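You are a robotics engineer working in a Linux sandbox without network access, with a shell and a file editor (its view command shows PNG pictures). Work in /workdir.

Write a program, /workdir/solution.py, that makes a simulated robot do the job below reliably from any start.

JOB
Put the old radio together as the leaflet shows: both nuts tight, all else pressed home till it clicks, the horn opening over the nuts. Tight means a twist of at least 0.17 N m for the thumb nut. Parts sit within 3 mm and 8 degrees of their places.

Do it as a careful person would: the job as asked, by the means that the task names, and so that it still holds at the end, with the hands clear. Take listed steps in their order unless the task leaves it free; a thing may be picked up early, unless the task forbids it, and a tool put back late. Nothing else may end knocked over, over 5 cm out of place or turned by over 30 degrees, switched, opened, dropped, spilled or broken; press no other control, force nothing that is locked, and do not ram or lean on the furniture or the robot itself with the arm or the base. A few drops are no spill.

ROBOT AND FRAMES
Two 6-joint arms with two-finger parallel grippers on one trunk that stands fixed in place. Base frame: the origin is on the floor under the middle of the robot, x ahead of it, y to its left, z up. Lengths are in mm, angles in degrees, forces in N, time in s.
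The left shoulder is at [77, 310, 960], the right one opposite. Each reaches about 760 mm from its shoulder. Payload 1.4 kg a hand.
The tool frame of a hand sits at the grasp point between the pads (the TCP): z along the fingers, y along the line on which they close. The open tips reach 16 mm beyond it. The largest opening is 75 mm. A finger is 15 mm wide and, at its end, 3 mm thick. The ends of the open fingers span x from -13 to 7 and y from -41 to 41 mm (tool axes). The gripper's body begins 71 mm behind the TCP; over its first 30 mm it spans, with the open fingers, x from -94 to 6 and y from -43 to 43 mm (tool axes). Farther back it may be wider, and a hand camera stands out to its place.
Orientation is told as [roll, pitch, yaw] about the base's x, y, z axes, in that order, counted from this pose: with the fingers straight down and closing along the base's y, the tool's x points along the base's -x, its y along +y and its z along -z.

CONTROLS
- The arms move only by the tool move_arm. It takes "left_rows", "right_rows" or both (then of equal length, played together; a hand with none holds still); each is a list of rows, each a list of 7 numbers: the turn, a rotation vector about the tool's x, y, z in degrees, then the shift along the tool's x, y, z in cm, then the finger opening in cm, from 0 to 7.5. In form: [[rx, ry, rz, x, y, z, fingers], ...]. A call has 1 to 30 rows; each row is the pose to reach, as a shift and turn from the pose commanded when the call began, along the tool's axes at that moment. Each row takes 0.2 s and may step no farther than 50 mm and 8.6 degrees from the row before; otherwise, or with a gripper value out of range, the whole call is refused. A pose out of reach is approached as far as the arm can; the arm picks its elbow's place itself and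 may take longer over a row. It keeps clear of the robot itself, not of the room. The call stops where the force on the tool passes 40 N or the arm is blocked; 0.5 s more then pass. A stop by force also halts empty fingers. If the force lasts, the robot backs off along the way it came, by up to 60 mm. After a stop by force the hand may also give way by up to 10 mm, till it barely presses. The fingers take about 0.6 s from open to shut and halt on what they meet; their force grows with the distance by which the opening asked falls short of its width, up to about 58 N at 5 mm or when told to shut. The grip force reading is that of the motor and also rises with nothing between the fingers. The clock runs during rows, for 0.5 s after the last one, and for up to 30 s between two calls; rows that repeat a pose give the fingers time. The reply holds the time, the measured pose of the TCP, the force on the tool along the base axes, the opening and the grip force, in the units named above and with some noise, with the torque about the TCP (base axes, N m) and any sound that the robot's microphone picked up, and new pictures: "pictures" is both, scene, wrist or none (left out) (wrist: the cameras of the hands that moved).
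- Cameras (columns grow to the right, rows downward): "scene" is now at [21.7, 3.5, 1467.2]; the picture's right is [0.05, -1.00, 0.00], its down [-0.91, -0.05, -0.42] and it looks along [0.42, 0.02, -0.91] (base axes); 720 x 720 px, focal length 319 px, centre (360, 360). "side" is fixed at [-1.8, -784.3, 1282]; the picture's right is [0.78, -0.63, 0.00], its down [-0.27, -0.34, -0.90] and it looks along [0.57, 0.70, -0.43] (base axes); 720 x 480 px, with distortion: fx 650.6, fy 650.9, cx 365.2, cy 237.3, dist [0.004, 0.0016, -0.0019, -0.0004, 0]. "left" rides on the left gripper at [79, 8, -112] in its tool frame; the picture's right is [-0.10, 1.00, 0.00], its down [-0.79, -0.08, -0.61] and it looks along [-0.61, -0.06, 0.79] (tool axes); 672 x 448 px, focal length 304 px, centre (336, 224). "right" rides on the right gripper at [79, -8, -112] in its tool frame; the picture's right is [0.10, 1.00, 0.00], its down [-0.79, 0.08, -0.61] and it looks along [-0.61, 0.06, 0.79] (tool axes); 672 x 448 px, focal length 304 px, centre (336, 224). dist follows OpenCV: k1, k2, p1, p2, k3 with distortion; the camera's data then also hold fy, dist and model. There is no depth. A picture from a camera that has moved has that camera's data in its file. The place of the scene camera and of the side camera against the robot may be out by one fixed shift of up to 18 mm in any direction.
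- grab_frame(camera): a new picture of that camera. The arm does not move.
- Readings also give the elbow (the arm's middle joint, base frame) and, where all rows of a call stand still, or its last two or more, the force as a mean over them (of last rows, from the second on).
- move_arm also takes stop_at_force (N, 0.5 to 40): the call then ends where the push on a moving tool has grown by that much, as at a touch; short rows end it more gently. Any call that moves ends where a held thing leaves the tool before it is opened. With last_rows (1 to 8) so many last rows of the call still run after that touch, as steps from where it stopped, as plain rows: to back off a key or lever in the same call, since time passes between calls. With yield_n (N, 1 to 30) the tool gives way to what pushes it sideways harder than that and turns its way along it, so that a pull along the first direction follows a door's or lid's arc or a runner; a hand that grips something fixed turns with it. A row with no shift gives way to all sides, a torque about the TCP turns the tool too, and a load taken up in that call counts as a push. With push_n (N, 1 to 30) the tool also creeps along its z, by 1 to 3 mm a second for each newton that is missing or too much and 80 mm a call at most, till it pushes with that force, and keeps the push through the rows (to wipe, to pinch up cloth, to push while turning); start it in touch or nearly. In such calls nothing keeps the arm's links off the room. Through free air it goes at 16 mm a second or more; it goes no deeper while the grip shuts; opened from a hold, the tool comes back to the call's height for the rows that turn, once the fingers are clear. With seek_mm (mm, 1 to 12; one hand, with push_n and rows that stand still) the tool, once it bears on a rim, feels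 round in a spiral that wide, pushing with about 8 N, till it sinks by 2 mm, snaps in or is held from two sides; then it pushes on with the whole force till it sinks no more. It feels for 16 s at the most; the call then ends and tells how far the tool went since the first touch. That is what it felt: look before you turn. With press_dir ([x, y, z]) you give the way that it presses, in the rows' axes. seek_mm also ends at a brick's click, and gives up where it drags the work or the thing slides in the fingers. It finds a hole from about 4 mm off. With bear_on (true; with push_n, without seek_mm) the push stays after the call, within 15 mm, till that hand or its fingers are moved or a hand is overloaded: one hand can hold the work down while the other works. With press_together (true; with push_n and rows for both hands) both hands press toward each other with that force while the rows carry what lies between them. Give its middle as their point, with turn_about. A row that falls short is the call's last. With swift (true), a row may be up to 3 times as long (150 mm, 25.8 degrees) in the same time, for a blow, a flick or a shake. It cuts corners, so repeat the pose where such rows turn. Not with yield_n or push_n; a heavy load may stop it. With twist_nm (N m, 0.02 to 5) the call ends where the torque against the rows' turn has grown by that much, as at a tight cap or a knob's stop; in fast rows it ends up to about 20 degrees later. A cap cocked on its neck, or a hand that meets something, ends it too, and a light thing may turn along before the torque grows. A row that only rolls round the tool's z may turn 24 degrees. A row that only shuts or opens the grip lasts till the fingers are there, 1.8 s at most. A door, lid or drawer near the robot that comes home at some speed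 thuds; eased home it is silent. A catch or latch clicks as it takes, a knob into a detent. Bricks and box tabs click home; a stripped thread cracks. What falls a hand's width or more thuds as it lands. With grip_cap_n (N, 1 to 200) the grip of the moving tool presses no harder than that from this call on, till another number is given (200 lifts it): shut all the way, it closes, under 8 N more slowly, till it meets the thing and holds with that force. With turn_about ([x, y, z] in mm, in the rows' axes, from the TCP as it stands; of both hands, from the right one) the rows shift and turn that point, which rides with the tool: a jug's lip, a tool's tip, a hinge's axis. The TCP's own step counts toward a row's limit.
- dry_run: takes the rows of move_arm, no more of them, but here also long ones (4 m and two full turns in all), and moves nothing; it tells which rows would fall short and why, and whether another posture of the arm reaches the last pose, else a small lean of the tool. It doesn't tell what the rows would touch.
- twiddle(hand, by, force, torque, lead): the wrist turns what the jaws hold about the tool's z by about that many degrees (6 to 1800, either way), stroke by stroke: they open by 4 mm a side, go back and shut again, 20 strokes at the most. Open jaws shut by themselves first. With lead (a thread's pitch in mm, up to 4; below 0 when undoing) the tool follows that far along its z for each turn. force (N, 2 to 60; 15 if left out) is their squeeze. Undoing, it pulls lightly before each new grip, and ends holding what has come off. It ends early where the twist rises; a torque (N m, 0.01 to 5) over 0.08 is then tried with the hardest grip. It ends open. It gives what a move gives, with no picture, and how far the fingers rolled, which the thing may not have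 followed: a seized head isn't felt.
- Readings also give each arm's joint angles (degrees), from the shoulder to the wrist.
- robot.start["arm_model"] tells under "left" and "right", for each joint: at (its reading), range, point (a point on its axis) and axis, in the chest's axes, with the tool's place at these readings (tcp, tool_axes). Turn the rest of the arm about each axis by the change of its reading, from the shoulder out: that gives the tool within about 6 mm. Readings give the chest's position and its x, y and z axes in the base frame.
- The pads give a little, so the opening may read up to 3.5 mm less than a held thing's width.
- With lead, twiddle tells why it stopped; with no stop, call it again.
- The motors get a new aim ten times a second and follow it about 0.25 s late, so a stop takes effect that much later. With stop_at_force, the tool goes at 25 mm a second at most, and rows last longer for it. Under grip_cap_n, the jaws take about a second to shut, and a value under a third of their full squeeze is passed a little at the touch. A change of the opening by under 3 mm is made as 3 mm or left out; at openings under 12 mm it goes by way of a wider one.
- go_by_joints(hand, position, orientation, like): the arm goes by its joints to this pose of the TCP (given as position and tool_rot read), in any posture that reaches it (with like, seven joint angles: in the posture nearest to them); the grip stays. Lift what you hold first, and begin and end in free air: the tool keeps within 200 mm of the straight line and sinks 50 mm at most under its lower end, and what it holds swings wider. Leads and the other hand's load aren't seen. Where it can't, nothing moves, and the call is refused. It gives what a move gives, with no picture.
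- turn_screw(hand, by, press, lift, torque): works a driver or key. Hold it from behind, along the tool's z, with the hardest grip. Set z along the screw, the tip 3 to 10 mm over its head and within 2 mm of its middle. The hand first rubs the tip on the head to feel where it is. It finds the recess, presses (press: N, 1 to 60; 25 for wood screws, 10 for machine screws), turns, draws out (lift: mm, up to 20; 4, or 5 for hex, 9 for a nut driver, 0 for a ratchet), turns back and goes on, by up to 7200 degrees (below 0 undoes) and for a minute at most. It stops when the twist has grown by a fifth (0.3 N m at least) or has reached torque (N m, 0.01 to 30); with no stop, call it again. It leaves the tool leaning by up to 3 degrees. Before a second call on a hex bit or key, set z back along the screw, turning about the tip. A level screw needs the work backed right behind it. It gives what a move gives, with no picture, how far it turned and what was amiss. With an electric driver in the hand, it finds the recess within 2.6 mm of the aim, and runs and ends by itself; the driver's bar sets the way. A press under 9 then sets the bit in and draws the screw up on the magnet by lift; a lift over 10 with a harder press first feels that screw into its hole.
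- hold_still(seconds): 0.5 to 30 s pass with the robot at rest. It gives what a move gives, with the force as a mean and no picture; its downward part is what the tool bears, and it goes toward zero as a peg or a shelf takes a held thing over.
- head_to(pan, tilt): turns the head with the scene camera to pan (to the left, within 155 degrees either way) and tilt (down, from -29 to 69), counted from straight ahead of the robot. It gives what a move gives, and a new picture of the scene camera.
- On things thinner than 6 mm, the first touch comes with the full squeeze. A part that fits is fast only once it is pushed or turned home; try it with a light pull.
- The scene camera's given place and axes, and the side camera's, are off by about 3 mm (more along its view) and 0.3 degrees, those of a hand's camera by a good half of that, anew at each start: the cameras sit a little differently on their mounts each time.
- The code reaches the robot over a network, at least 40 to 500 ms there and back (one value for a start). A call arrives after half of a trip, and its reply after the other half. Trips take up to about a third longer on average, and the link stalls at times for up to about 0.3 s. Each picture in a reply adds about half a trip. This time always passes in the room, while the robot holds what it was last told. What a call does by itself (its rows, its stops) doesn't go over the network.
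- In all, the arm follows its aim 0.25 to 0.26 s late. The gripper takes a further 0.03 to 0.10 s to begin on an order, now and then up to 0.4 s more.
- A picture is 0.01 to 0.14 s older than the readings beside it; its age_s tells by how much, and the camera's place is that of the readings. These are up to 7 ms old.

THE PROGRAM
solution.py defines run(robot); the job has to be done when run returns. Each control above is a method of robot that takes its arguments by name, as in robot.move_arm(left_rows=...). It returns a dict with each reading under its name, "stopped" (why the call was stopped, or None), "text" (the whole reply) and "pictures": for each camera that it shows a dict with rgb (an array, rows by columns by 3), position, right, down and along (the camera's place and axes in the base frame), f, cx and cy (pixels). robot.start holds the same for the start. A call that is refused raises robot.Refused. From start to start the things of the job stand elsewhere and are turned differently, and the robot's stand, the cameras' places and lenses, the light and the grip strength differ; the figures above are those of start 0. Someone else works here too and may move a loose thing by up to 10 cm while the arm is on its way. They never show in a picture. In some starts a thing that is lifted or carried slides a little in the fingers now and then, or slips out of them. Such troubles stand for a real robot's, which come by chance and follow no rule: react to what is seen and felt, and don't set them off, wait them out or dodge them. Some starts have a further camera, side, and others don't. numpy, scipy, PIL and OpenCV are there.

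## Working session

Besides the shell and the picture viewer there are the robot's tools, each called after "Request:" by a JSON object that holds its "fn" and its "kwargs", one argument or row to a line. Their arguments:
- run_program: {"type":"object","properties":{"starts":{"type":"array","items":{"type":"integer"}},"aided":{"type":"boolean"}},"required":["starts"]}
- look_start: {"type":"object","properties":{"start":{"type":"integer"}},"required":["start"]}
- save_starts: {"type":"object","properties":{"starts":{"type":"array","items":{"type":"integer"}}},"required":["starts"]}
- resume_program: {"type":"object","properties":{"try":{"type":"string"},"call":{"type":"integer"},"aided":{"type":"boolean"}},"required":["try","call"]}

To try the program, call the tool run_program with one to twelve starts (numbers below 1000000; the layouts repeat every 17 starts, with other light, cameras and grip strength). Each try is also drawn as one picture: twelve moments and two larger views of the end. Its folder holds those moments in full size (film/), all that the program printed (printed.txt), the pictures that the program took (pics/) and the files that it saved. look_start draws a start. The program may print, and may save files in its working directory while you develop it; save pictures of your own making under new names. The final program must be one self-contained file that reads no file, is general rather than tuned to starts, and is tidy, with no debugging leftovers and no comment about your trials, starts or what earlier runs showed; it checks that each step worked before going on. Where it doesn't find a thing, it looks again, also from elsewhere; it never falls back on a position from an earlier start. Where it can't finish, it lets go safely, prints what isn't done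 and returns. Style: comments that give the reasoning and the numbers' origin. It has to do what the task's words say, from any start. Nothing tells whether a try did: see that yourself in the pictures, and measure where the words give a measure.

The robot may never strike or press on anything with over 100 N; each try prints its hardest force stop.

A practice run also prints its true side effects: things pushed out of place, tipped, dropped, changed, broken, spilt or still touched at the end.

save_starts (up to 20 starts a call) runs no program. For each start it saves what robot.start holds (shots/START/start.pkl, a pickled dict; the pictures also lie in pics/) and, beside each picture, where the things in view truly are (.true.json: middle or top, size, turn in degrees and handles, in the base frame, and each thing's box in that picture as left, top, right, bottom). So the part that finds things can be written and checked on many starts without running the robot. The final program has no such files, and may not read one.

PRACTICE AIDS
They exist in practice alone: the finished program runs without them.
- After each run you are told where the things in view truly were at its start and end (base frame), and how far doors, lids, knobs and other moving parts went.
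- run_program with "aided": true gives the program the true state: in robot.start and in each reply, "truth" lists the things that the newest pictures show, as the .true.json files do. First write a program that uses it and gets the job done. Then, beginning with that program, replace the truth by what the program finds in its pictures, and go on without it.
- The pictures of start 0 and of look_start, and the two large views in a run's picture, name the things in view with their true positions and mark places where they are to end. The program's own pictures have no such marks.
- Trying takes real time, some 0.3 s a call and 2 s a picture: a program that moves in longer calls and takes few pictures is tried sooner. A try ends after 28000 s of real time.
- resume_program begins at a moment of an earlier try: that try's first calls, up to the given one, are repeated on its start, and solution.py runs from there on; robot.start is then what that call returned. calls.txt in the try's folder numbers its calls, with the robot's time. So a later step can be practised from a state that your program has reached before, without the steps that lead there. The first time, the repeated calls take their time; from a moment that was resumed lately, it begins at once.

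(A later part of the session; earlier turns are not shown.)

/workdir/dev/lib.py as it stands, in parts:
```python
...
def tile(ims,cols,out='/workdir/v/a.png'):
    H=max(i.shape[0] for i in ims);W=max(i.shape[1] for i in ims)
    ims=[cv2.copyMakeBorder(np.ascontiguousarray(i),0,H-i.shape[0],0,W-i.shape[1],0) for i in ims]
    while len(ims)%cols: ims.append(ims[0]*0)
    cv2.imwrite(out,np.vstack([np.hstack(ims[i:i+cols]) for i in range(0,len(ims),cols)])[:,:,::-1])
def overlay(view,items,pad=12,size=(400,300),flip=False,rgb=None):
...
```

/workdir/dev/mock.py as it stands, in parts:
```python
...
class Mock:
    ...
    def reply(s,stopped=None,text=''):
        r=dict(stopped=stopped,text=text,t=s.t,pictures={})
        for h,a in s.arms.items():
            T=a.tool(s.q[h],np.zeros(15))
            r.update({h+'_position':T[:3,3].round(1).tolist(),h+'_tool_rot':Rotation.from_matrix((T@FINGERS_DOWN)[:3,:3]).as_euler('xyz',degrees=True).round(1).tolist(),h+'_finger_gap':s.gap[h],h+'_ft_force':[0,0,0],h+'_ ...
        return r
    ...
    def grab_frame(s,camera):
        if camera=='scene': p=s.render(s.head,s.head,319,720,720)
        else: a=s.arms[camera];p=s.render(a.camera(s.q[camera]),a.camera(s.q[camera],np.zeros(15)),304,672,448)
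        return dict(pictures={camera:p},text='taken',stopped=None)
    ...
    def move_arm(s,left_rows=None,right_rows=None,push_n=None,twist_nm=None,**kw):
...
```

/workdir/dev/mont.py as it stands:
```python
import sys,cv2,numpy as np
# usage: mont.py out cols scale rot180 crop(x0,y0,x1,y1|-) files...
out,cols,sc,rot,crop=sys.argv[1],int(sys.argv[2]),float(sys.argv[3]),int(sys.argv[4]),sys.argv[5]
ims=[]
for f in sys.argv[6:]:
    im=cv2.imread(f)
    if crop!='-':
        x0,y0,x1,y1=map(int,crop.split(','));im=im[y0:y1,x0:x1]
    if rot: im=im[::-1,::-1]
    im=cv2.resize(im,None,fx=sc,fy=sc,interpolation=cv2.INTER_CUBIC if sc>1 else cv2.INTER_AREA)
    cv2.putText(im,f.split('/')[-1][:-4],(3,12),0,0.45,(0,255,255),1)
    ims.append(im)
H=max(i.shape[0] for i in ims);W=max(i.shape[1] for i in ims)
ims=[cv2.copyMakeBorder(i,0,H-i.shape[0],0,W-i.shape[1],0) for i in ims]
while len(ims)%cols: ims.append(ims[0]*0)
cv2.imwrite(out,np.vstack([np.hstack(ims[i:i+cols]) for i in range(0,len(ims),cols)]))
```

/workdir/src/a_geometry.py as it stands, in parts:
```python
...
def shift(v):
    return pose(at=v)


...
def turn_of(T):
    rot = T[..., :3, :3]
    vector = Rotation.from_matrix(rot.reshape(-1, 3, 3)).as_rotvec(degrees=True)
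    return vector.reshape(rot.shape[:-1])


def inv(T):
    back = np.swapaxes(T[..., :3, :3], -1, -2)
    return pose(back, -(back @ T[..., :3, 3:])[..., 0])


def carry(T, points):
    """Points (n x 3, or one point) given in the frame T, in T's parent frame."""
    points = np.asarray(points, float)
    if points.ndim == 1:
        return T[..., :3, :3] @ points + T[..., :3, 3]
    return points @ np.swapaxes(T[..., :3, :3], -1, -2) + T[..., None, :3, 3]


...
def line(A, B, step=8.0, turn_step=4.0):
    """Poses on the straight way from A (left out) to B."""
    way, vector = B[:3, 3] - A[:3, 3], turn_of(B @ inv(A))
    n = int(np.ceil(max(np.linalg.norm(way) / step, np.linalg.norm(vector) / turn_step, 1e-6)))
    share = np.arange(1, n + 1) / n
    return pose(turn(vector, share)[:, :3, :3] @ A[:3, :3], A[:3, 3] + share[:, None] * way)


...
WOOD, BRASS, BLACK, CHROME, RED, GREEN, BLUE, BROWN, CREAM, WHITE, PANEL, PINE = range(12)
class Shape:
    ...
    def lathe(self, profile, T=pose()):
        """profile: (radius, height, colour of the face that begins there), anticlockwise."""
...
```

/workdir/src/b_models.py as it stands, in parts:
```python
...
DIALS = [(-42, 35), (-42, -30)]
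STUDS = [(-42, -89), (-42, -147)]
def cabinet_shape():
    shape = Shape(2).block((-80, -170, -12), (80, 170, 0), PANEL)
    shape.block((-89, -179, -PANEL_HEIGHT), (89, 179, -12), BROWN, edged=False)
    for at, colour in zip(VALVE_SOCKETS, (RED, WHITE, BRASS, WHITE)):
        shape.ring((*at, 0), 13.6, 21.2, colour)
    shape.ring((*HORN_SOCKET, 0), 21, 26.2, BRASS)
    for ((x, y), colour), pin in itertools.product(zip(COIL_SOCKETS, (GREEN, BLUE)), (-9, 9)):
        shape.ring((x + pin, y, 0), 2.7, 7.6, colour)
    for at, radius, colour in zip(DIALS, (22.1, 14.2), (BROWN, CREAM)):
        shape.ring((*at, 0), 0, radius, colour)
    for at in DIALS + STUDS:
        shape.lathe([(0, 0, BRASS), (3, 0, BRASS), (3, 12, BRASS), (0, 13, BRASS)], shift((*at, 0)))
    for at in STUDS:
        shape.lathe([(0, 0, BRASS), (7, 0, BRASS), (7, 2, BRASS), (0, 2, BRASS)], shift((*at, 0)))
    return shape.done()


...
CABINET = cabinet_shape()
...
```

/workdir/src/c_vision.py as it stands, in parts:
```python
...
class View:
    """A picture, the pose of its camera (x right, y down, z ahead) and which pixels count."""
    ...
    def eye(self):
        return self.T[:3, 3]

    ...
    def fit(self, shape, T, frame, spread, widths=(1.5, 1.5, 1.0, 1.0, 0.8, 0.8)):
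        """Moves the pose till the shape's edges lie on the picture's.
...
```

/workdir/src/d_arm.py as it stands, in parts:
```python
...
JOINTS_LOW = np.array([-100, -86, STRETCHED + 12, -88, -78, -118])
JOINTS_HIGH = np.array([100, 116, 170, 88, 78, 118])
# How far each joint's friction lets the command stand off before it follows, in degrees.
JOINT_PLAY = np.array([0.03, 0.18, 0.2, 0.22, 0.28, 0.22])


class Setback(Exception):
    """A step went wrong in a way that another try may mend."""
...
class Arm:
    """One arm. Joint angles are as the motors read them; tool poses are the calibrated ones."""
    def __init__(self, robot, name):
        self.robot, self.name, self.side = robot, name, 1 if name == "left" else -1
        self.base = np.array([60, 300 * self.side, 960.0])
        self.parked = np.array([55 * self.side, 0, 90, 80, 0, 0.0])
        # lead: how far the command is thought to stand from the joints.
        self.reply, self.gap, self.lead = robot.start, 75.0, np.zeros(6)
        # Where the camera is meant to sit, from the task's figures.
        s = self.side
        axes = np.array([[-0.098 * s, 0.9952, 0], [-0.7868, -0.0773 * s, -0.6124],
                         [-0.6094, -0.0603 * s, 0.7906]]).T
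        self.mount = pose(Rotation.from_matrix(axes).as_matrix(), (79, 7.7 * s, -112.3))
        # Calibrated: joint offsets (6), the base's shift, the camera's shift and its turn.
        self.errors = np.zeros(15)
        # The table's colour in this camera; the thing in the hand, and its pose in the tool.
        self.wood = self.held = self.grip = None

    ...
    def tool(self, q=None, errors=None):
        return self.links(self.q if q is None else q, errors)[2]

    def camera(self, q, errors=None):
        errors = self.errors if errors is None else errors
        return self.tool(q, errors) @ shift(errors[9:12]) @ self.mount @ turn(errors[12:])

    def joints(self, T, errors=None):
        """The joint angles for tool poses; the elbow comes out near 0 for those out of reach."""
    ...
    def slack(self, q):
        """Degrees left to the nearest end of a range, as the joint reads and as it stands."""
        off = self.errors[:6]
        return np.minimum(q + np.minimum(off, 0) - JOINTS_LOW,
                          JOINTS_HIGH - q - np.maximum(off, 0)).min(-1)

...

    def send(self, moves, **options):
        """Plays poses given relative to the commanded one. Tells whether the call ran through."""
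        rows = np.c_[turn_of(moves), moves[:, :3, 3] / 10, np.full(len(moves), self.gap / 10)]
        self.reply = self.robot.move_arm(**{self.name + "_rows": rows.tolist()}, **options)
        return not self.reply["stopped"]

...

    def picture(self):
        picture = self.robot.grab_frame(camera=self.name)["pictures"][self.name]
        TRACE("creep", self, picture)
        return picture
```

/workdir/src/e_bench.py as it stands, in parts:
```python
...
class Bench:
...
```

```bash
cd /workdir && cat dev/lib.py | head -30; cat > dev/t12.py <<'E'
import pickle,numpy as np,sys
sys.path.insert(0,'dev')
from lib import *
np.set_printoptions(precision=2,suppress=True,linewidth=220,floatmode='fixed',sign=' ')
class R: start={}
arm=Arm(R,'right')
L=pickle.load(open(sys.argv[1],'rb'))
def jac(q):
    T=arm.tool(q); J=[]
    for e in np.eye(6):
        D=arm.tool(q+.01*e)
        J.append(np.r_[(D[:3,3]-T[:3,3])/1000,np.radians(turn_of(D@inv(T)))]/np.radians(.01))
    return np.array(J)
for e in L:
    raw=np.array(e['raw']); raw=np.array([raw[0],raw[1],raw[3],raw[4],90-raw[5],raw[6]])
    tau=-jac(e['q'])@np.r_[e['Fm'] or e['F'],e['M']]
    print('%-9s'%e['tag'],'cart',arm.tool(e['cmd'])[:3,3]-e['pos'],'cmd-raw',e['cmd']-raw,'raw-q',raw-e['q'],'tau',tau)
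E
python dev/t12.py runs/011_start8/sysid.pkl
```

```text
import sys,glob,pickle,time,os
sys.path.insert(0,'/workdir/dev')
for _f in sorted(glob.glob('/workdir/src/[a-y]_*.py')): exec(compile(open(_f).read(),_f,'exec'))
np.set_printoptions(precision=2,suppress=True,linewidth=170)
def loadlog(d):
    L=pickle.load(open(d+'/log.pkl','rb'))
    for e in L:
        for c,p in e['pics'].items(): p['path']=d+'/'+p['file']
    return L
def withrgb(p): return dict(p,rgb=cv2.imread(p['path'])[:,:,::-1].copy())
def tile(ims,cols,out='/workdir/v/a.png'):
    H=max(i.shape[0] for i in ims);W=max(i.shape[1] for i in ims)
    ims=[cv2.copyMakeBorder(np.ascontiguousarray(i),0,H-i.shape[0],0,W-i.shape[1],0) for i in ims]
    while len(ims)%cols: ims.append(ims[0]*0)
    cv2.imwrite(out,np.vstack([np.hstack(ims[i:i+cols]) for i in range(0,len(ims),cols)])[:,:,::-1])
def overlay(view,items,pad=12,size=(400,300),flip=False,rgb=None):
    im=np.clip(view.rgb,0,255).astype(np.uint8) if rgb is None else rgb
    im=im.copy();im[view.free==0]=im[view.free==0]*.75+(0,0,30)
    U=[view.project(carry(T,s.edges(carry(inv(T),view.eye))[0]))[0] for s,T in items];uv=np.vstack(U)
    lo=np.clip(uv.min(0)-pad,0,np.array(im.shape[1::-1])-20).astype(int);hi=np.maximum(uv.max(0)+pad,lo+20).astype(int);im=im[lo[1]:hi[1],lo[0]:hi[0]]
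    k=min(size[0]/im.shape[1],size[1]/im.shape[0]);im=cv2.resize(im,None,fx=k,fy=k,interpolation=cv2.INTER_CUBIC)
    for a in np.round((uv-lo+.5)*k-.5).astype(int):
        if 0<=a[0]<im.shape[1] and 0<=a[1]<im.shape[0]: im[a[1]:a[1]+1+(k>3),a[0]:a[0]+1+(k>3)]=(0,255,255)
    return im[::-1,::-1] if flip else im
def scenes():
    for d in sorted(glob.glob('/workdir/runs/00[467]_*')):
        L=loadlog(d)
        if len(L)>3: yield d,withrgb(L[3]['pics']['scene']),L[0]['truth']
KINDS=PARTS+[HOLDER]
def truth_poses(truth):
arrive    cart [ 2.95  2.43  3.87] cmd-raw [ 0.20 -0.04 -0.47 -0.27 -0.33 -0.03] raw-q [-0.02 -0.02  0.04 -0.08 -0.01  0.00] tau [-0.38 -0.03  1.16  0.87 -0.24 -0.09]
hold      cart [ 2.95  2.43  3.87] cmd-raw [ 0.20 -0.04 -0.47 -0.27 -0.33 -0.03] raw-q [-0.02 -0.02  0.04 -0.08 -0.01  0.00] tau [-0.08 -0.06  1.04  0.78 -0.10 -0.07]
hold      cart [ 3.05  2.43  3.87] cmd-raw [ 0.20 -0.04 -0.47 -0.27 -0.33 -0.03] raw-q [-0.03  0.00  0.01 -0.07 -0.01 -0.00] tau [ 0.07  0.12  1.12  0.80 -0.06 -0.11]
hold      cart [ 3.05  2.43  3.77] cmd-raw [ 0.20 -0.04 -0.47 -0.27 -0.33 -0.03] raw-q [-0.03  0.01  0.02 -0.09 -0.01 -0.00] tau [ 0.01  0.00  0.88  0.65 -0.10 -0.09]
step      cart [ 2.01  1.46  3.62] cmd-raw [ 0.05 -0.19 -0.22 -0.22  0.02  0.12] raw-q [-0.03 -0.00 -0.06  0.08 -0.03  0.01] tau [ 0.10 -0.99 -1.49 -0.82 -0.00  0.06]
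step      cart [ 1.07  2.38  3.68] cmd-raw [ 0.20 -0.24 -0.17 -0.17 -0.03  0.17] raw-q [-0.05 -0.05  0.04 -0.04  0.05 -0.02] tau [ 0.39 -0.94 -0.24  0.11  0.09  0.02]
step      cart [ 1.50  2.59  2.84] cmd-raw [ 0.15  0.01 -0.52  0.18  0.12  0.22] raw-q [-0.05 -0.03  0.05 -0.13  0.04 -0.07] tau [-0.04  0.40  1.98  1.36 -0.08 -0.06]
step      cart [ 0.82  2.70  3.30] cmd-raw [ 0.10 -0.14 -0.37  0.03  0.17  0.17] raw-q [ 0.04 -0.03  0.04  0.02  0.01  0.01] tau [-0.21 -1.45 -1.09 -0.38 -0.13 -0.00]
step      cart [ 1.22  2.61  2.55] cmd-raw [ 0.10 -0.14 -0.27  0.03  0.17  0.27] raw-q [-0.00  0.11 -0.11 -0.06  0.01  0.03] tau [ 0.46 -0.41  1.09  0.94  0.10 -0.04]
step      cart [ 1.83  1.71  2.07] cmd-raw [ 0.05  0.01 -0.32 -0.12  0.02  0.12] raw-q [-0.01  0.01  0.03 -0.10 -0.01  0.05] tau [-0.33  0.43  1.02  0.64 -0.14 -0.09]
step      cart [ 1.72  1.40  0.90] cmd-raw [ 0.10  0.16 -0.27 -0.27 -0.13  0.07] raw-q [-0.02  0.01 -0.06  0.07 -0.00 -0.06] tau [-0.46  0.59  0.71  0.37 -0.13 -0.09]
step      cart [ 1.90  0.49  0.44] cmd-raw [-0.05  0.11 -0.12 -0.42 -0.08  0.02] raw-q [ 0.02  0.03 -0.04  0.06 -0.00 -0.02] tau [-0.29 -0.20 -1.18 -0.84 -0.02  0.03]
step      cart [ 2.27  0.48  0.38] cmd-raw [-0.00  0.26 -0.27 -0.27 -0.13  0.07] raw-q [-0.02 -0.02 -0.04  0.00 -0.07  0.02] tau [ 0.01 -0.39 -2.01 -1.37  0.07  0.07]
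step      cart [ 2.41  0.66  0.32] cmd-raw [-0.05  0.31 -0.42 -0.12 -0.28  0.02] raw-q [ 0.07  0.00 -0.01 -0.07 -0.03  0.03] tau [-0.43  0.53  1.06  0.63 -0.16 -0.12]
step      cart [ 1.85  0.43  0.37] cmd-raw [-0.10  0.16 -0.17 -0.37  0.07 -0.13] raw-q [ 0.04 -0.06  0.10 -0.09 -0.02  0.01] tau [ 0.13  0.73  0.27 -0.02  0.06 -0.01]
step      cart [ 2.27  1.37  0.29] cmd-raw [ 0.10  0.36 -0.47 -0.17 -0.23  0.07] raw-q [-0.02 -0.02  0.00 -0.03 -0.00 -0.05] tau [-0.62  0.73  0.72  0.29 -0.19 -0.06]
hold      cart [ 2.37  1.57  0.59] cmd-raw [ 0.10  0.36 -0.57 -0.17 -0.23  0.07] raw-q [-0.01 -0.01  0.01  0.05 -0.01 -0.04] tau [-0.22  0.76  0.62  0.24 -0.05 -0.06]
dither    cart [ 1.10  1.53  0.37] cmd-raw [ 0.03  0.12 -0.18 -0.23  0.11  0.08] raw-q [-0.01 -0.02  0.04 -0.06  0.07  0.00] tau [-0.04  0.11  0.48  0.35 -0.04 -0.04]
hold      cart [ 1.20  1.53  0.57] cmd-raw [ 0.03  0.12 -0.18 -0.23  0.11  0.08] raw-q [-0.02 -0.02 -0.01 -0.01  0.07 -0.00] tau [ 0.06  0.17  0.13  0.06  0.03  0.01]
dither    cart [ 1.15  1.78  1.29] cmd-raw [ 0.09  0.05 -0.38  0.05  0.18 -0.02] raw-q [-0.04  0.03  0.05 -0.08 -0.00  0.03] tau [ 0.12 -0.17  0.16  0.17  0.01  0.00]
hold      cart [ 1.15  1.78  1.29] cmd-raw [ 0.09  0.05 -0.38  0.05  0.18 -0.02] raw-q [-0.04  0.03  0.05 -0.08 -0.00  0.03] tau [-0.03  0.04  0.22  0.14 -0.02 -0.03]
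dither    cart [ 1.34  1.34  2.03] cmd-raw [-0.00 -0.00 -0.35  0.01  0.00  0.17] raw-q [ 0.03 -0.04  0.09 -0.08  0.05 -0.07] tau [-0.14 -1.22 -1.43 -0.70 -0.07  0.00]
hold      cart [ 1.14  1.24  1.83] cmd-raw [-0.00 -0.00 -0.35  0.01  0.00  0.17] raw-q [ 0.02 -0.02  0.04  0.04  0.09 -0.06] tau [ 0.07 -0.62 -0.88 -0.47  0.02  0.03]
dither    cart [ 2.01  1.61  2.22] cmd-raw [ 0.02 -0.12 -0.21 -0.36  0.17  0.07] raw-q [-0.05  0.06  0.02  0.00  0.05 -0.06] tau [ 0.12 -0.56 -0.29 -0.06  0.01 -0.01]
hold      cart [ 1.91  1.51  2.12] cmd-raw [ 0.02 -0.02 -0.21 -0.36  0.17  0.07] raw-q [-0.05 -0.05  0.08 -0.04  0.05 -0.06] tau [ 0.12 -0.40 -0.30 -0.11 -0.01  0.01]
oneway    cart [ 2.35  1.17  0.49] cmd-raw [ 0.17  0.29 -0.39 -0.34 -0.47 -0.07] raw-q [-0.04 -0.02  0.08 -0.07 -0.00 -0.01] tau [-0.33  1.06  0.86  0.31 -0.08 -0.07]
hold      cart [ 2.45  1.27  0.69] cmd-raw [ 0.17  0.29 -0.39 -0.34 -0.47 -0.07] raw-q [-0.03 -0.01  0.02 -0.01 -0.00 -0.00] tau [-0.11  0.77  0.56  0.17 -0.03 -0.02]
oneway    cart [ 1.55  0.61  0.35] cmd-raw [-0.01  0.10 -0.02 -0.40 -0.17 -0.03] raw-q [ 0.04  0.01 -0.05 -0.01 -0.04  0.02] tau [-0.37  1.32  1.07  0.39 -0.08 -0.07]
hold      cart [ 1.85  0.51  0.65] cmd-raw [-0.01  0.10 -0.02 -0.40 -0.17 -0.03] raw-q [ 0.01  0.02 -0.14  0.06 -0.03 -0.00] tau [-0.05  0.77  0.46  0.11 -0.01 -0.03]
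oneway    cart [ 2.86  0.61  0.66] cmd-raw [ 0.00  0.33 -0.44 -0.22 -0.21  0.02] raw-q [-0.03 -0.01 -0.07  0.05 -0.01 -0.03] tau [-0.49  0.79  0.72  0.29 -0.15 -0.08]
hold      cart [ 2.96  0.71  0.86] cmd-raw [ 0.00  0.33 -0.44 -0.22 -0.21  0.02] raw-q [-0.05 -0.07  0.05 -0.14  0.07 -0.08] tau [-0.23  0.99  0.74  0.27 -0.07 -0.03]
oneway    cart [ 2.48  0.12  0.73] cmd-raw [ 0.00  0.30 -0.49 -0.06 -0.40 -0.25] raw-q [ 0.00 -0.02  0.01  0.00  0.03 -0.00] tau [-0.15  0.75  0.39  0.08 -0.05 -0.04]
hold      cart [ 2.58  0.12  0.83] cmd-raw [ 0.00  0.30 -0.49 -0.06 -0.40 -0.25] raw-q [-0.00 -0.02 -0.03  0.03  0.04 -0.01] tau [-0.07  0.75  0.44  0.09 -0.00  0.02]
touch     cart [ 2.05  1.03 -0.02] cmd-raw [ 0.07  0.38 -0.48 -0.08 -0.25  0.09] raw-q [ 0.01 -0.03 -0.00 -0.02 -0.10  0.08] tau [-0.16  1.46  1.12  0.43  0.00 -0.01]
press 0   cart [ 1.85  1.03 -0.02] cmd-raw [ 0.07  0.38 -0.48 -0.08 -0.25  0.09] raw-q [ 0.01 -0.02 -0.07  0.15 -0.08  0.10] tau [-0.36  1.35  0.75  0.19 -0.07 -0.03]
press 3   cart [-14.90  -6.32 -14.37] cmd-raw [ 0.07  0.82 -0.02  3.83  0.56  0.19] raw-q [-0.03 -0.07  0.04 -0.05  0.04 -0.02] tau [-0.29  5.00  2.43  0.66  0.19  0.02]
press 6   cart [-31.90 -14.99 -27.20] cmd-raw [-0.03  1.06  0.34  8.04  1.18  0.19] raw-q [ 0.03  0.01  0.02 -0.02 -0.01 -0.01] tau [-0.00  7.36  4.83  1.95  0.32 -0.01]
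press 10  cart [-53.47 -25.19 -42.19] cmd-raw [-0.03  1.47  0.76 13.24  2.04  0.19] raw-q [ 0.01  0.04 -0.02 -0.05 -0.00 -0.07] tau [-0.05 10.44  6.89  2.94  0.45 -0.03]
press 15  cart [-77.79 -37.03 -56.86] cmd-raw [-0.03  2.07  1.33 18.35  2.83  0.09] raw-q [ 0.03  0.01 -0.01  0.06 -0.05 -0.02] tau [ 0.08 14.63  9.45  4.16  0.70 -0.03]
press 20  cart [-120.32  -57.93  -89.58] cmd-raw [ 0.17  3.27  1.59 29.46  3.83 -0.81] raw-q [-0.06 -0.01  0.15 -0.16  0.11 -0.04] tau [-0.21 20.46 13.81  6.44  0.69 -0.25]
press 26  cart [-155.03  -71.11 -101.21] cmd-raw [ 0.27  3.14  5.11 32.07  5.46 -0.51] raw-q [ 0.02 -0.04 -0.01  0.05  0.02 -0.03] tau [ 0.26  9.13  4.35  1.94  0.57 -0.02]
```

```bash
cd /workdir && cat >> dev/t12.py <<'E'
S=pickle.load(open('runs/010_start8/state_ready.pkl','rb'))
arm.errors=S['arms'][1]['errors']; print(arm.errors, S['bench']['cabinet'][:3,3])
for e in L:
    if 'cam' in e:
        T=e['cam']@inv(inv(arm.tool(e['q']))@arm.camera(e['q']))
        print(e['tag'],'found %.2f'%e['found'],'tip true',carry(T,(3,0,16)),'read',carry(arm.tool(e['q']),(3,0,16)),'dq',arm.joints(T)-e['q'])
E
python dev/t12.py runs/011_start8/sysid.pkl | tail -6; grep -A3 "lined\|pressed\|looked" runs/010_start8/log.txt | grep -v creep | grep "lined h\|pressed\|looked" | cut -c1-200; grep PLAN runs/010_start8/log.txt
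```

```text
press 20  cart [-120.32  -57.93  -89.58] cmd-raw [ 0.17  3.27  1.59 29.46  3.83 -0.81] raw-q [-0.06 -0.01  0.15 -0.16  0.11 -0.04] tau [-0.21 20.46 13.81  6.44  0.69 -0.25]
press 26  cart [-155.03  -71.11 -101.21] cmd-raw [ 0.27  3.14  5.11 32.07  5.46 -0.51] raw-q [ 0.02 -0.04 -0.01  0.05  0.02 -0.03] tau [ 0.26  9.13  4.35  1.94  0.57 -0.02]
[ -0.41   0.03  -0.62  -3.79   1.02  -2.19 -22.04   2.26  11.44   0.41  -0.01  -1.47  -0.14  -0.01  -0.02] [ 534.32   11.41  817.86]
press 0 found 0.74 tip true [526.50 -48.26 818.92] read [527.41 -49.55 817.83] dq [ 0.07 -0.14 -0.16  0.43  0.32 -0.08]
press 10 found 0.45 tip true [547.14 -38.60 819.40] read [544.01 -42.16 809.44] dq [-0.08 -1.14  1.07 -2.20  0.81 -0.37]
press 20 found 0.50 tip true [566.21 -34.31 826.02] read [566.78 -31.38 816.28] dq [ 0.05 -1.60  4.76 -7.45 -1.17  1.18]
 205.2     lined h [ 0.7 -0.3 14.7] F [-4.1, -2.6, -0.4] T [0.04, -0.02, -0.01] gap 14.9 call 53 {}
 210.7     pressed 4 h [-0.4 -0.5  1.1] F [2.7, 1.6, 7.7] T [-0.1, -0.05, -0.03] gap 14.9 call 54 {}
 216.9     pressed 10 h [-0.4 -0.9  0.4] F [1.9, 2.2, 10.3] T [-0.07, -0.07, -0.01] gap 14.9 call 55 {}
 224.2     pressed 20 h [-0.7 -0.7 -1.2] F [-1.9, -0.1, 21.1] T [0.04, -0.17, -0.06] gap 14.9 call 56 {}
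 233.2     pressed 30 h [-3.8 -2.3 -8.3] F [-5.1, -0.2, 29.4] T [0.07, -0.17, -0.1] gap 14.9 call 57 {}
 236.9     looked h [-3.7 -2.4 -8.2] F [-5.1, -0.2, 29.4] T [0.07, -0.17, -0.1] gap 14.9 call 58 {}
 321.1     lined h [-0.1  0.  16.3] F [-2.4, -2.5, 0.9] T [0.01, -0.01, -0.03] gap 23.8 call 83 {'stops so far': '1, the hardest at 40 N'}
 326.4     pressed 4 h [-1.  -0.6 12.8] F [1.7, 1.1, 7.0] T [0.01, 0.05, -0.03] gap 23.8 call 84 {'stops so far': '1, the hardest at 40 N'}
 334.1     pressed 10 h [-0.7 -0.8 11.9] F [-0.2, -0.1, 10.3] T [0.01, 0.0, -0.01] gap 23.8 call 85 {'stops so far': '1, the hardest at 40 N'}
 341.5     pressed 20 h [-1.3  0.4 -2.6] F [-7.1, -6.8, 20.7] T [0.2, -0.21, 0.01] gap 23.8 call 86 {'heard': 'snap', 'stops so far': '1, the hardest at 40 N'}
 348.2     pressed 30 h [ -3.2  -0.8 -10.1] F [-9.2, -7.6, 31.8] T [0.19, -0.2, 0.03] gap 23.8 call 87 {'stops so far': '1, the hardest at 40 N'}
 350.6     looked h [ -2.    0.1 -11.5] F [-9.2, -7.6, 31.8] T [0.19, -0.2, 0.03] gap 23.8 call 88 {'stops so far': '1, the hardest at 40 N'}
 435.9     lined h [ 1.1 -0.1 17.2] F [-4.7, -2.7, 0.6] T [-0.02, -0.02, -0.04] gap 22.4 call 114 {'stops so far': '2, the hardest at 40 N'}
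 443.6     pressed 4 h [-0.9 -0.4  1.1] F [-4.6, -3.1, 3.9] T [0.03, -0.15, 0.0] gap 22.4 call 115 {'stops so far': '2, the hardest at 40 N'}
 449.4     pressed 10 h [-0.4 -0.9  0.2] F [-0.6, -1.4, 11.4] T [0.04, -0.01, 0.0] gap 22.4 call 116 {'stops so far': '2, the hardest at 40 N'}
 454.6     pressed 20 h [-1.5 -0.9 -2.5] F [-7.3, -4.3, 21.7] T [0.05, -0.1, -0.06] gap 22.4 call 117 {'heard': 'snap', 'stops so far': '2, the hardest at 40 N'}
 460.0     pressed 30 h [-2.6 -2.3 -9.4] F [-8.9, -6.9, 32.9] T [0.09, -0.13, -0.11] gap 22.4 call 118 {'stops so far': '2, the hardest at 40 N'}
 463.2     looked h [-1.4 -1.7 -8.8] F [-8.9, -6.9, 32.9] T [0.09, -0.13, -0.11] gap 22.4 call 119 {'stops so far': '2, the hardest at 40 N'}
 565.2     lined h [ 1.6 -0.4 19.7] F [-3.8, 0.0, -0.8] T [0.0, -0.04, 0.0] gap 31.7 call 150 {'stops so far': '3, the hardest at 40 N'}
 572.7     pressed 4 h [ 1.1 -3.5 10.3] F [-3.4, 0.5, 4.9] T [0.12, 0.19, 0.04] gap 31.7 call 151 {'stops so far': '3, the hardest at 40 N'}
 580.7     pressed 10 h [ 1.5 -4.4  8.8] F [-9.0, 4.7, 12.1] T [0.19, 0.36, 0.06] gap 31.7 call 152 {'stops so far': '3, the hardest at 40 N'}
 587.2     pressed 20 h [ 10.9 -14.2   2.5] F [-10.7, 5.3, 17.3] T [0.09, 0.32, 0.22] gap 31.4 call 153 {'stops so far': '3, the hardest at 40 N'}
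 594.7     pressed 30 h [ 33.3 -29.3 -21.6] F [3.0, -8.5, 13.9] T [0.09, 0.16, 0.04] gap 31.7 call 154 {'stops so far': '3, the hardest at 40 N'}
 596.8     looked h [ 33.3 -29.3 -21.6] F [3.0, -8.5, 13.9] T [0.09, 0.16, 0.04] gap 31.7 call 155 {'stops so far': '3, the hardest at 40 N'}
 664.4     lined h [-1.2 -0.6 13.6] F [1.6, 0.6, -0.5] T [-0.06, 0.02, -0.01] gap 48.8 call 179 {'stops so far': '3, the hardest at 40 N'}
 673.2     pressed 4 h [-0.4 -2.7 -2.1] F [-3.8, -0.4, 5.1] T [0.12, 0.02, -0.02] gap 48.8 call 180 {'stops so far': '3, the hardest at 40 N'}
 682.6     pressed 10 h [-0.4 -4.  -4.5] F [-5.0, 2.4, 11.3] T [0.5, 0.12, -0.62] gap 48.8 call 181 {'stops so far': '3, the hardest at 40 N'}
 691.5     pressed 20 h [-0.1 -7.9 -5.7] F [-3.6, 3.3, 19.7] T [0.81, 0.12, -1.33] gap 48.8 call 182 {'stops so far': '3, the hardest at 40 N'}
 701.9     pressed 30 h [ 0.6 -6.9 -7.2] F [-6.1, 2.4, 30.9] T [2.23, 0.35, -1.6] gap 48.8 call 183 {'stops so far': '3, the hardest at 40 N'}
 704.5     looked h [-0.2 -2.  -7.7] F [-6.1, 2.4, 30.9] T [2.23, 0.35, -1.6] gap 48.8 call 184 {'stops so far': '3, the hardest at 40 N'}
 146.8 PLAN link R grip 23 at [-0.   1.2 21.6] z [0.0, -0.34, -0.94] cost 2.4 take 1.2 put 1.2 final
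 249.1 PLAN brown knob R grip 7 at [-2.8  0.  22.8] z [0.5, -0.0, -0.87] cost 2.6 take 1.3 put 1.4 final
 360.0 PLAN cream knob R grip 10 at [-2.8  0.  22.8] z [0.5, -0.0, -0.87] cost 2.7 take 1.4 put 1.3 final
 473.0 PLAN red valve L grip 12 at [-3.5  0.  51. ] z [0.87, -0.0, -0.5] cost 3.3 take 1.4 put 1.9 final
 608.6 PLAN green coil L grip 133 at [12.   0.8 53.1] z [-0.94, -0.12, -0.32] cost 4.9 take 2.9 put 2.0 final
```

```bash
cd /workdir && grep -A22 "^=== 4[0-6] " runs/011_start8/replies.txt | grep "===\|chest\|right_pos\|left_pos\|right_ft\|right_elbow\|stopped\|right_joint" | cut -c1-150; ls runs/011_start8/pics runs/011_start8/film; cat runs/011_start8/printed.txt | head
```

```text
=== 40 grab_frame {'camera': 'right'}
=== 41 move_arm {'right_rows': 3}
left_position: [209.9, 514.1, 1038.4]
right_position: [543.4, -51.1, 789.7]
right_ft_force: [-0.7, -1.7, 27.1]
right_joint angles: [30.8, 45.4, 0.0, 97.2, -7.6, 106.0, 16.8]
right_elbow: [239.0, -194.0, 1144.9]
chest position: [-0.5, 0.1, 959.9]
chest axes: [[1.0, 0.0, 0.0005], [0.0, 1.0, 0.0], [-0.0005, 0.0, 1.0]]
=== 42 move_arm {'right_rows': 3}
left_position: [210.1, 514.0, 1038.5]
right_position: [563.2, -41.4, 801.5]
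right_ft_force: [0.5, -1.7, 4.2]
right_joint angles: [30.6, 46.1, 0.0, 98.2, -16.7, 106.3, 17.7]
right_elbow: [241.0, -193.1, 1143.1]
chest position: [-0.2, 0.1, 959.9]
chest axes: [[1.0, -0.0001, 0.0], [0.0001, 1.0, 0.0], [0.0, 0.0, 1.0]]
=== 43 grab_frame {'camera': 'right'}
=== 44 move_arm {'right_rows': 3}
left_position: [210.0, 514.0, 1038.4]
right_position: [569.4, -42.4, 791.1]
right_ft_force: [-5.5, -3.5, 16.0]
right_joint angles: [30.5, 48.5, 0.0, 96.2, -16.9, 107.1, 17.4]
right_elbow: [248.1, -189.9, 1135.0]
chest position: [-0.5, 0.1, 959.9]
chest axes: [[1.0, 0.0, 0.0004], [0.0, 1.0, 0.0], [-0.0004, 0.0, 1.0]]
=== 45 grab_frame {'camera': 'right'}
runs/011_start8/film:
00_0s.png
01_18s.png
02_32s.png
03_50s.png
04_68s.png
05_83s.png
06_88s.png
07_100s.png
08_113s.png
09_128s.png
10_143s.png
11_153s.png

runs/011_start8/pics:
045_right.json
045_right.png
089_right.json
089_right.png
094_right.json
094_right.png
097_right.json
097_right.png
100_right.json
100_right.png
Traceback (most recent call last):
  File "solution.py", line 1731, in run
    to([qc + f * per_newton] * 3, "press %d" % f)
    ~~^^^^^^^^^^^^^^^^^^^^^^^^^^^^^^^^^^^^^^^^^^^
  File "solution.py", line 1694, in to
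    arm.send(inv(T[0]) @ T[1:])
```

```bash
cd /workdir && python dev/mont.py v/a.png 2 1.0 1 - runs/011_start8/pics/089_right.png runs/011_start8/pics/094_right.png runs/011_start8/pics/097_right.png runs/011_start8/pics/100_right.png
```

```text
(no output)
```

View /workdir/v/a.png

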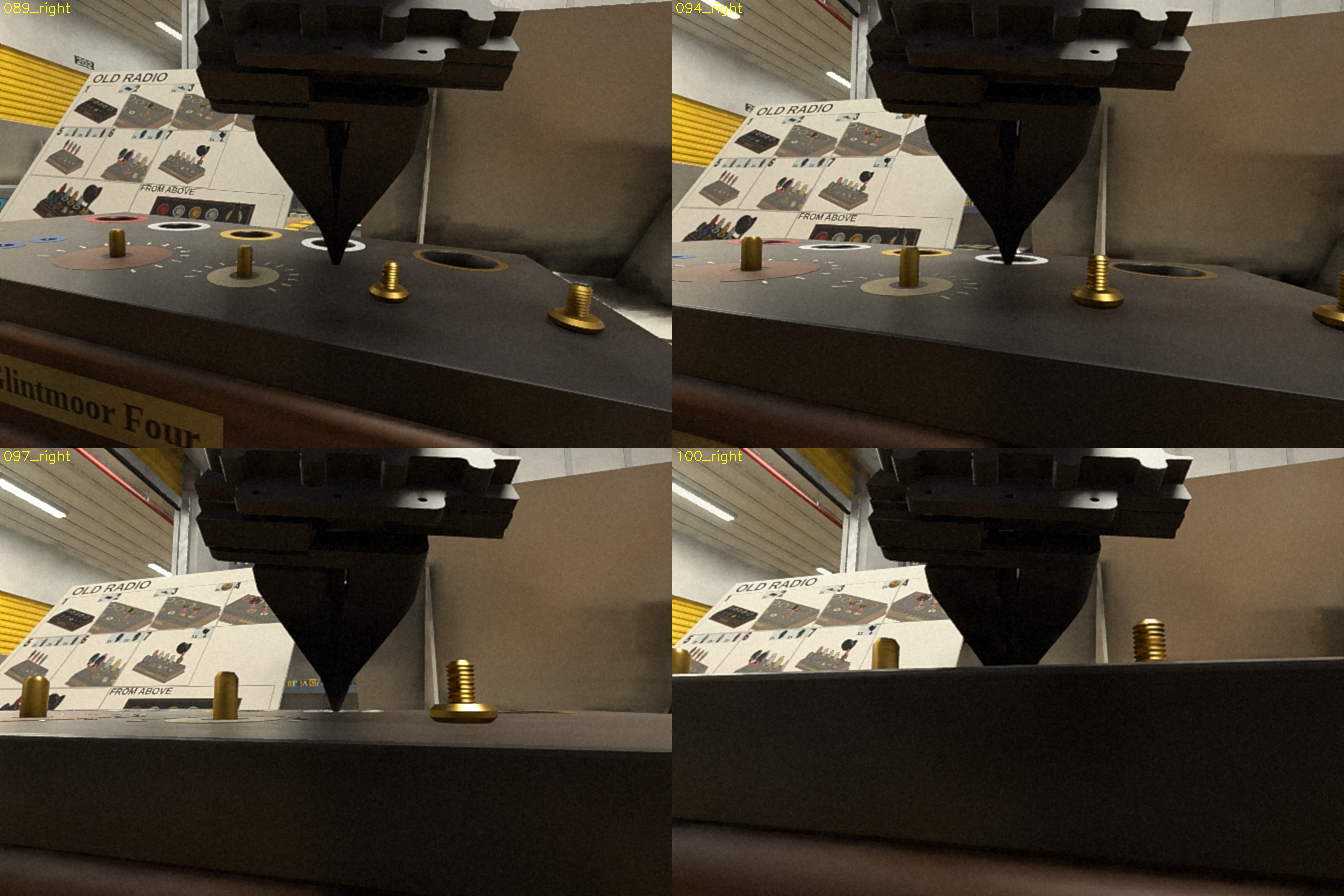

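```bash
cd /workdir && grep -i "heard\|sound\|stopped" runs/010_start8/replies.txt runs/010_start5/replies.txt runs/011_start8/replies.txt | cut -c1-220; grep -v creep runs/010_start8/log.txt | sed -n '/PLAN green/,$p' | cut -c1-200; python - <<'E'
import cv2
im=cv2.imread('/workdir/runs/011_start8/pics/089_right.png')[::-1,::-1]
cv2.imwrite('/workdir/v/b.png',cv2.resize(im[60:240,30:340],None,fx=4,fy=4,interpolation=cv2.INTER_CUBIC))
E
```

```text
runs/010_start8/replies.txt:stopped in row 1 (right hand): the force on the tool passed its limit at 40 N (the readings are from after the stop); the commanded pose is now the measured one
runs/010_start8/replies.txt:heard: snap
runs/010_start8/replies.txt:stopped in row 1 (right hand): the force on the tool passed its limit at 40 N (the readings are from after the stop); the commanded pose is now the measured one
runs/010_start8/replies.txt:heard: snap
runs/010_start8/replies.txt:stopped in row 1 (right hand): the force on the tool passed its limit at 40 N (the readings are from after the stop); the commanded pose is now the measured one
runs/011_start8/replies.txt:stopped in row 3 (right hand): the arm was blocked (hand on something outside); the commanded pose is now the measured one
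 608.6 PLAN green coil L grip 133 at [12.   0.8 53.1] z [-0.94, -0.12, -0.32] cost 4.9 take 2.9 put 2.0 final
 620.1    loose #73 0.82 0.89 [573. 352. 761.] z [-0.01, -1.0, -0.01]
 620.1   take green coil [0.4 0.4 1. ] [-0.2  0.5  0.1]
 626.6    loose #74 0.85 0.89 [573.9 354.6 761.9] z [-0.01, -1.0, -0.02]
 631.7   gripped left gap 48.8 green coil 51 [ 0.1 -0.8 -0.1] [ 0.3 -0.1 -0.3]
 642.9    held #75 0.90 [491.5 152.5 831.2] z [0.0, -0.01, 1.0]
 643.0    socket #76 0.81 [533.6  12.4 816.9] z [0.01, 0.0, 1.0]
 643.0   line up left gap 48.8 [  1.1   0.2 -11. ] [ 1.3 -0.2 -0.6] [ 0.6  0.1 -0.4]
 655.1    held #77 0.79 [492.6 153.  820.2] z [0.0, -0.0, 1.0]
 655.2    socket #78 0.81 [533.9  12.2 817.6] z [0.01, -0.0, 1.0]
 655.2   line up left gap 48.8 [ 0.3 -0.5  0.9] [ 1.1 -0.4  0.2] [ 0.6 -0.  -0.4]
 664.4 STATE lined9 call 179
 664.4     lined h [-1.2 -0.6 13.6] F [1.6, 0.6, -0.5] T [-0.06, 0.02, -0.01] gap 48.8 call 179 {'stops so far': '3, the hardest at 40 N'}
 673.2     pressed 4 h [-0.4 -2.7 -2.1] F [-3.8, -0.4, 5.1] T [0.12, 0.02, -0.02] gap 48.8 call 180 {'stops so far': '3, the hardest at 40 N'}
 682.6     pressed 10 h [-0.4 -4.  -4.5] F [-5.0, 2.4, 11.3] T [0.5, 0.12, -0.62] gap 48.8 call 181 {'stops so far': '3, the hardest at 40 N'}
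 691.5     pressed 20 h [-0.1 -7.9 -5.7] F [-3.6, 3.3, 19.7] T [0.81, 0.12, -1.33] gap 48.8 call 182 {'stops so far': '3, the hardest at 40 N'}
 701.9     pressed 30 h [ 0.6 -6.9 -7.2] F [-6.1, 2.4, 30.9] T [2.23, 0.35, -1.6] gap 48.8 call 183 {'stops so far': '3, the hardest at 40 N'}
 704.1    held #79 0.63 [492.6 150.5 798.9] z [0.04, 0.16, 0.99]
 704.2    socket #80 0.29 [533.1  15.5 819.7] z [0.02, -0.01, 1.0]
 704.3    socket #81 0.49 [528.8  30.9 814.2] z [0.04, -0.02, 1.0]
 704.5    socket #82 0.32 [529.5  42.5 817.9] z [-0.01, -0.04, 1.0]
 704.5     looked h [-0.2 -2.  -7.7] F [-6.1, 2.4, 30.9] T [2.23, 0.35, -1.6] gap 48.8 call 184 {'stops so far': '3, the hardest at 40 N'}
 724.5    seated #83 0.61 [491.7 155.  800.3] z [0.05, 0.01, 1.0]
 724.5    socket #84 0.26 [534.1   8.9 816.1] z [-0.01, 0.0, 1.0]
 724.7    socket #85 0.41 [531.   27.1 812.5] z [0.01, -0.02, 1.0]
 724.9    socket #86 0.35 [530.   39.5 816.7] z [0.01, -0.03, 1.0]
 724.9   rel [-11.8  -4.9  -4.4] [ 2.3  1.8 -0.9]
```

View /workdir/v/b.png

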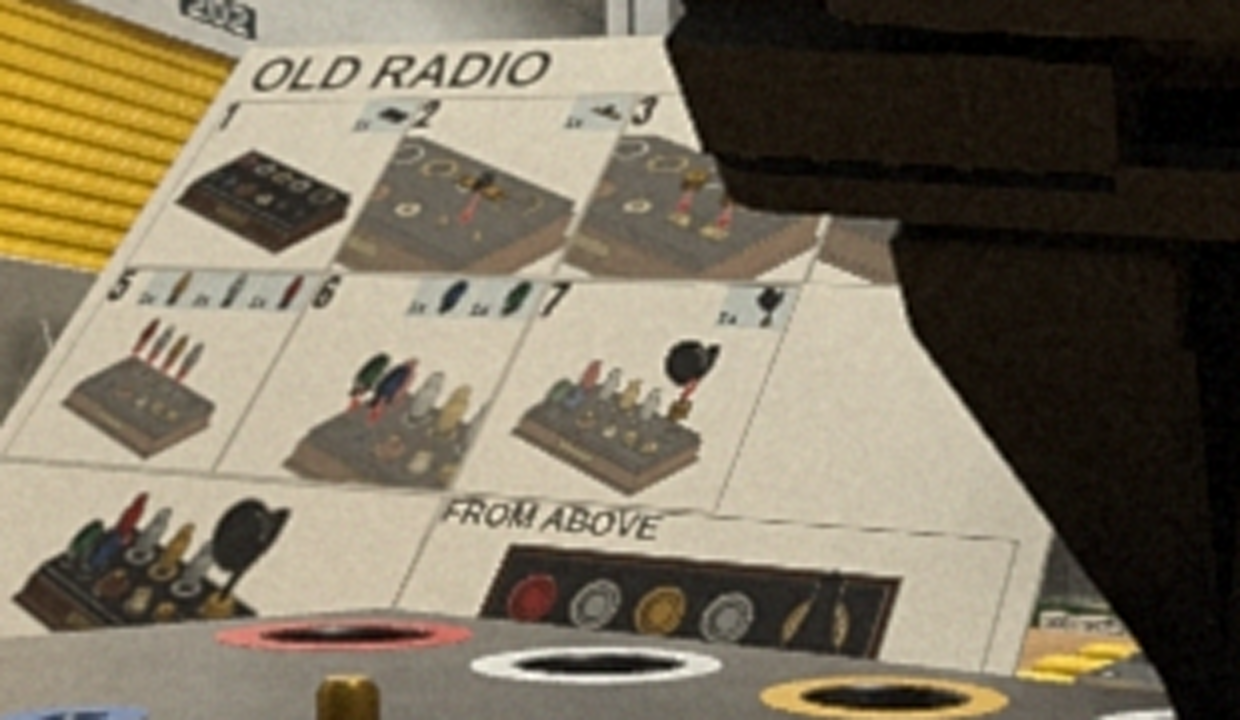

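```bash
cd /workdir && python - <<'E'
import re
p='src/d_arm.py'; s=open(p).read()
s=s.replace('''JOINT_PLAY = np.array([0.03, 0.18, 0.2, 0.22, 0.28, 0.22])
''','''JOINT_PLAY = np.array([0.05, 0.18, 0.18, 0.2, 0.24, 0.18])
# The joints as springs, in N m per degree, from the lag behind the command under a known push.
STIFFNESS = np.radians([400, 400, 380, 11.5, 11.5, 11.5])
''')
s=s.replace('''        # lead: how far the command is thought to stand from the joints.
        self.reply, self.gap, self.lead = robot.start, 75.0, np.zeros(6)
''','''        self.reply, self.gap = robot.start, 75.0
        # The joint angles last aimed at, and the command that was given for them.
        self.aim = self.command = self.q
''')
a=s.index('    def send(self, moves'); b=s.index('    def picture(self)')
s=s[:a]+'''    def play(self, commands, gaps=None, **options):
        """Gives the joints these commands, a row each. Tells whether the call ran through."""
        read = self.tool(np.vstack([self.command, commands]), np.zeros(15))
        moves = inv(read[0]) @ read[1:]
        gaps = np.clip(np.broadcast_to(self.gap if gaps is None else gaps, len(moves)), 0, 75)
        rows = np.c_[turn_of(moves), moves[:, :3, 3] / 10, gaps / 10]
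        self.reply = self.robot.move_arm(**{self.name + "_rows": rows.tolist()}, **options)
        self.gap, self.command = gaps[-1], commands[-1]
        # A stop, or a row out of reach, makes the measured pose the commanded one.
        if self.reply["stopped"] or "is now the measured" in self.reply["text"]:
            self.aim = self.command = self.q
        return not self.reply["stopped"]

    def led(self, path):
        """The commands that take the joints along a path: each leads its joint by its play."""
        lead, leads = np.clip(self.command - self.aim, -JOINT_PLAY, JOINT_PLAY), []
        for step in np.diff(np.vstack([self.aim, path]), axis=0):
            lead = np.clip(lead + 6 * step, -JOINT_PLAY, JOINT_PLAY)
            leads.append(lead)
        return path + leads

    def follow(self, path, free=True, **options):
        """Goes through these joint angles, a row each; `free` if it ends touching nothing."""
        for first in range(0, len(path), 30):
            some = path[first:first + 30]
            commands, self.aim = self.led(some), some[-1]
            if not self.play(commands, **options):
                return False
        if free:
            # What is still missing is sag. Booking the command as if it had been meant for where
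            # the arm has got to makes up for that from here on.
            self.aim, self.command = self.q, self.command + self.q - self.aim
        return True

    def paced(self, path, speed):
        """Rows along a closely sampled path that ease in and out, at a share of the top speed."""
        tools = self.tool(path)
        # A row may take 50 mm and 8.6 degrees; some room is left for the lead.
        effort = np.max([np.linalg.norm(np.diff(tools[:, :3, 3], axis=0), axis=1) / 44,
                         np.linalg.norm(turn_of(inv(tools[:-1]) @ tools[1:]), axis=1) / 7.2,
                         np.abs(np.diff(path, axis=0)).max(1) / 8], 0) / speed
        done = np.r_[0, np.cumsum(effort + 1e-9)]
        steps = np.r_[0.5, np.ones(max(0, int(np.ceil(done[-1] - 1.3)))), 0.6, 0.2, 0]
        marks = np.cumsum(steps) / steps.sum() * done[-1]
        return np.array([np.interp(marks, done, column) for column in path.T]).T

    def travel(self, path, speed=1.0, **options):
        return self.follow(self.paced(np.vstack([self.command, path]), speed), **options)

    def reaching(self, tools):
        """The joint angles for a row of tool poses that starts nearby."""
        path = self.joints(tools)
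        # The soft ends of the ranges lie some degrees inside the real ones.
        if self.slack(path).min() < min(-3, self.slack(self.q) - 1):
            raise Setback("the way is out of reach")
        return path

    def straight(self, *poses, speed=0.3, **options):
        ends = (self.tool(),) + poses
        tools = np.concatenate([line(A, B, 4, 2) for A, B in zip(ends, poses)])
        return self.travel(self.reaching(tools), speed, **options)

    def levers(self, q, point):
        """The joints' torques (6 x 6) per N along, and per N m about, the axes through a point."""
        tools = self.tool(np.vstack([q, q + 0.01 * np.eye(6)]))
        moves = tools[1:] @ inv(tools[0])
        return np.c_[(carry(moves, point) - point) / 1000, np.radians(turn_of(moves))] / np.radians(0.01)

    def bear(self, T, point, force):
        """Aims at the pose T nearby and pushes straight down through `point` with so many N.

        A plain move downward would fold the soft wrist and shove the part sideways. So each joint
        is wound up by just the torque that this force asks of it.
        """
        self.aim = self.joints(T)
        wound = self.aim - force * self.levers(self.aim, point)[:, 2] / STIFFNESS
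        wound = np.clip(wound, JOINTS_LOW - (0, 0, 8, 0, 0, 0), JOINTS_HIGH)
        return self.play(self.paced(np.linspace(self.command, wound, 10), 0.5))

    def twist(self, point):
        """The clockwise torque about the upright through `point`, from the wrist's wind-up."""
        levers, q = self.levers(self.q, point), self.q
        # The stiff joints' friction is worth about 1.5 N m, that of the wrist's 0.04.
        weights = 1 / (JOINT_PLAY * STIFFNESS)
        load = np.linalg.solve((levers.T * weights ** 2) @ levers + np.diag([0.1] * 3 + [10, 10, 1]),
                               levers.T @ (weights ** 2 * STIFFNESS * (self.command - q)))
        return -load[5]

    def fingers(self, gap, **options):
        self.play(np.tile(self.command, (2, 1)), gap, **options)

'''+'''    def picture(self):
        return self.robot.grab_frame(camera=self.name)["pictures"][self.name]
'''
open(p,'w').write(s)

p='src/b_models.py'; s=open(p).read()
s=s.replace('''    for at in DIALS + STUDS:
        shape.lathe([(0, 0, BRASS), (3, 0, BRASS), (3, 12, BRASS), (0, 13, BRASS)], shift((*at, 0)))
    for at in STUDS:
        shape.lathe([(0, 0, BRASS), (7, 0, BRASS), (7, 2, BRASS), (0, 2, BRASS)], shift((*at, 0)))
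''','''    for at in DIALS:
        shape.lathe([(0, 0, BRASS), (3, 0, BRASS), (3, 12, BRASS), (0, 13, BRASS)], shift((*at, 0)))
    for at in STUDS:
        shape.lathe([(0, 0, BRASS), (7, 0, BRASS), (7, 2, BRASS), (3, 4, BRASS), (3, 13.5, BRASS),
                     (0, 14, BRASS)], shift((*at, 0)))
''')
open(p,'w').write(s)
E
cat > dev/t13.py <<'E'
import sys; sys.path.insert(0,'dev')
from lib import *
import json
S=pickle.load(open('runs/010_start8/state_ready.pkl','rb'))
def TRACE(*a): pass
class R: start={'right_tool_rot':[0,0,0],'right_position':[300,-300,1000]}
arm=Arm(R,'right'); arm.errors=S['arms'][1]['errors']
b=Bench(); vars(b).update(S['bench'])
L=pickle.load(open('runs/011_start8/sysid.pkl','rb'))
e=[e for e in L if e['tag']=='press 0'][0]
pic=json.load(open('runs/011_start8/pics/089_right.json')); print(pic)
pic=dict(pic,rgb=cv2.imread('runs/011_start8/pics/089_right.png')[:,:,::-1].copy())
v=View(pic,e['cam'])
T,found,_=v.fit(CABINET,b.cabinet,b.cabinet,(1,1,1,2,2,2)); print(found,inv(b.cabinet)@T)
im=overlay(v,[(CABINET,T)],size=(2688,1792),flip=True); print(im.shape)
cv2.imwrite('v/a.png',im[:,:,::-1][:700,200:2600][::1,::1] if 0 else cv2.resize(im[:,:,::-1],None,fx=.7,fy=.7,interpolation=cv2.INTER_AREA))
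E
python dev/t13.py
```

```text
{'position': [394.0, -85.5, 842.5], 'right': [-0.2201, 0.9724, -0.0772], 'down': [0.1783, 0.1179, 0.9769], 'along': [0.9591, 0.2012, -0.1994], 'f': 304.4, 'cx': 336.0, 'cy': 224.0, 'age_s': 0.025}
0.7244582043343654 [[ 1.   -0.   -0.   -0.04]
 [ 0.    1.   -0.   -0.04]
 [ 0.    0.    1.    0.  ]
 [ 0.    0.    0.    1.  ]]
(992, 2688, 3)
```

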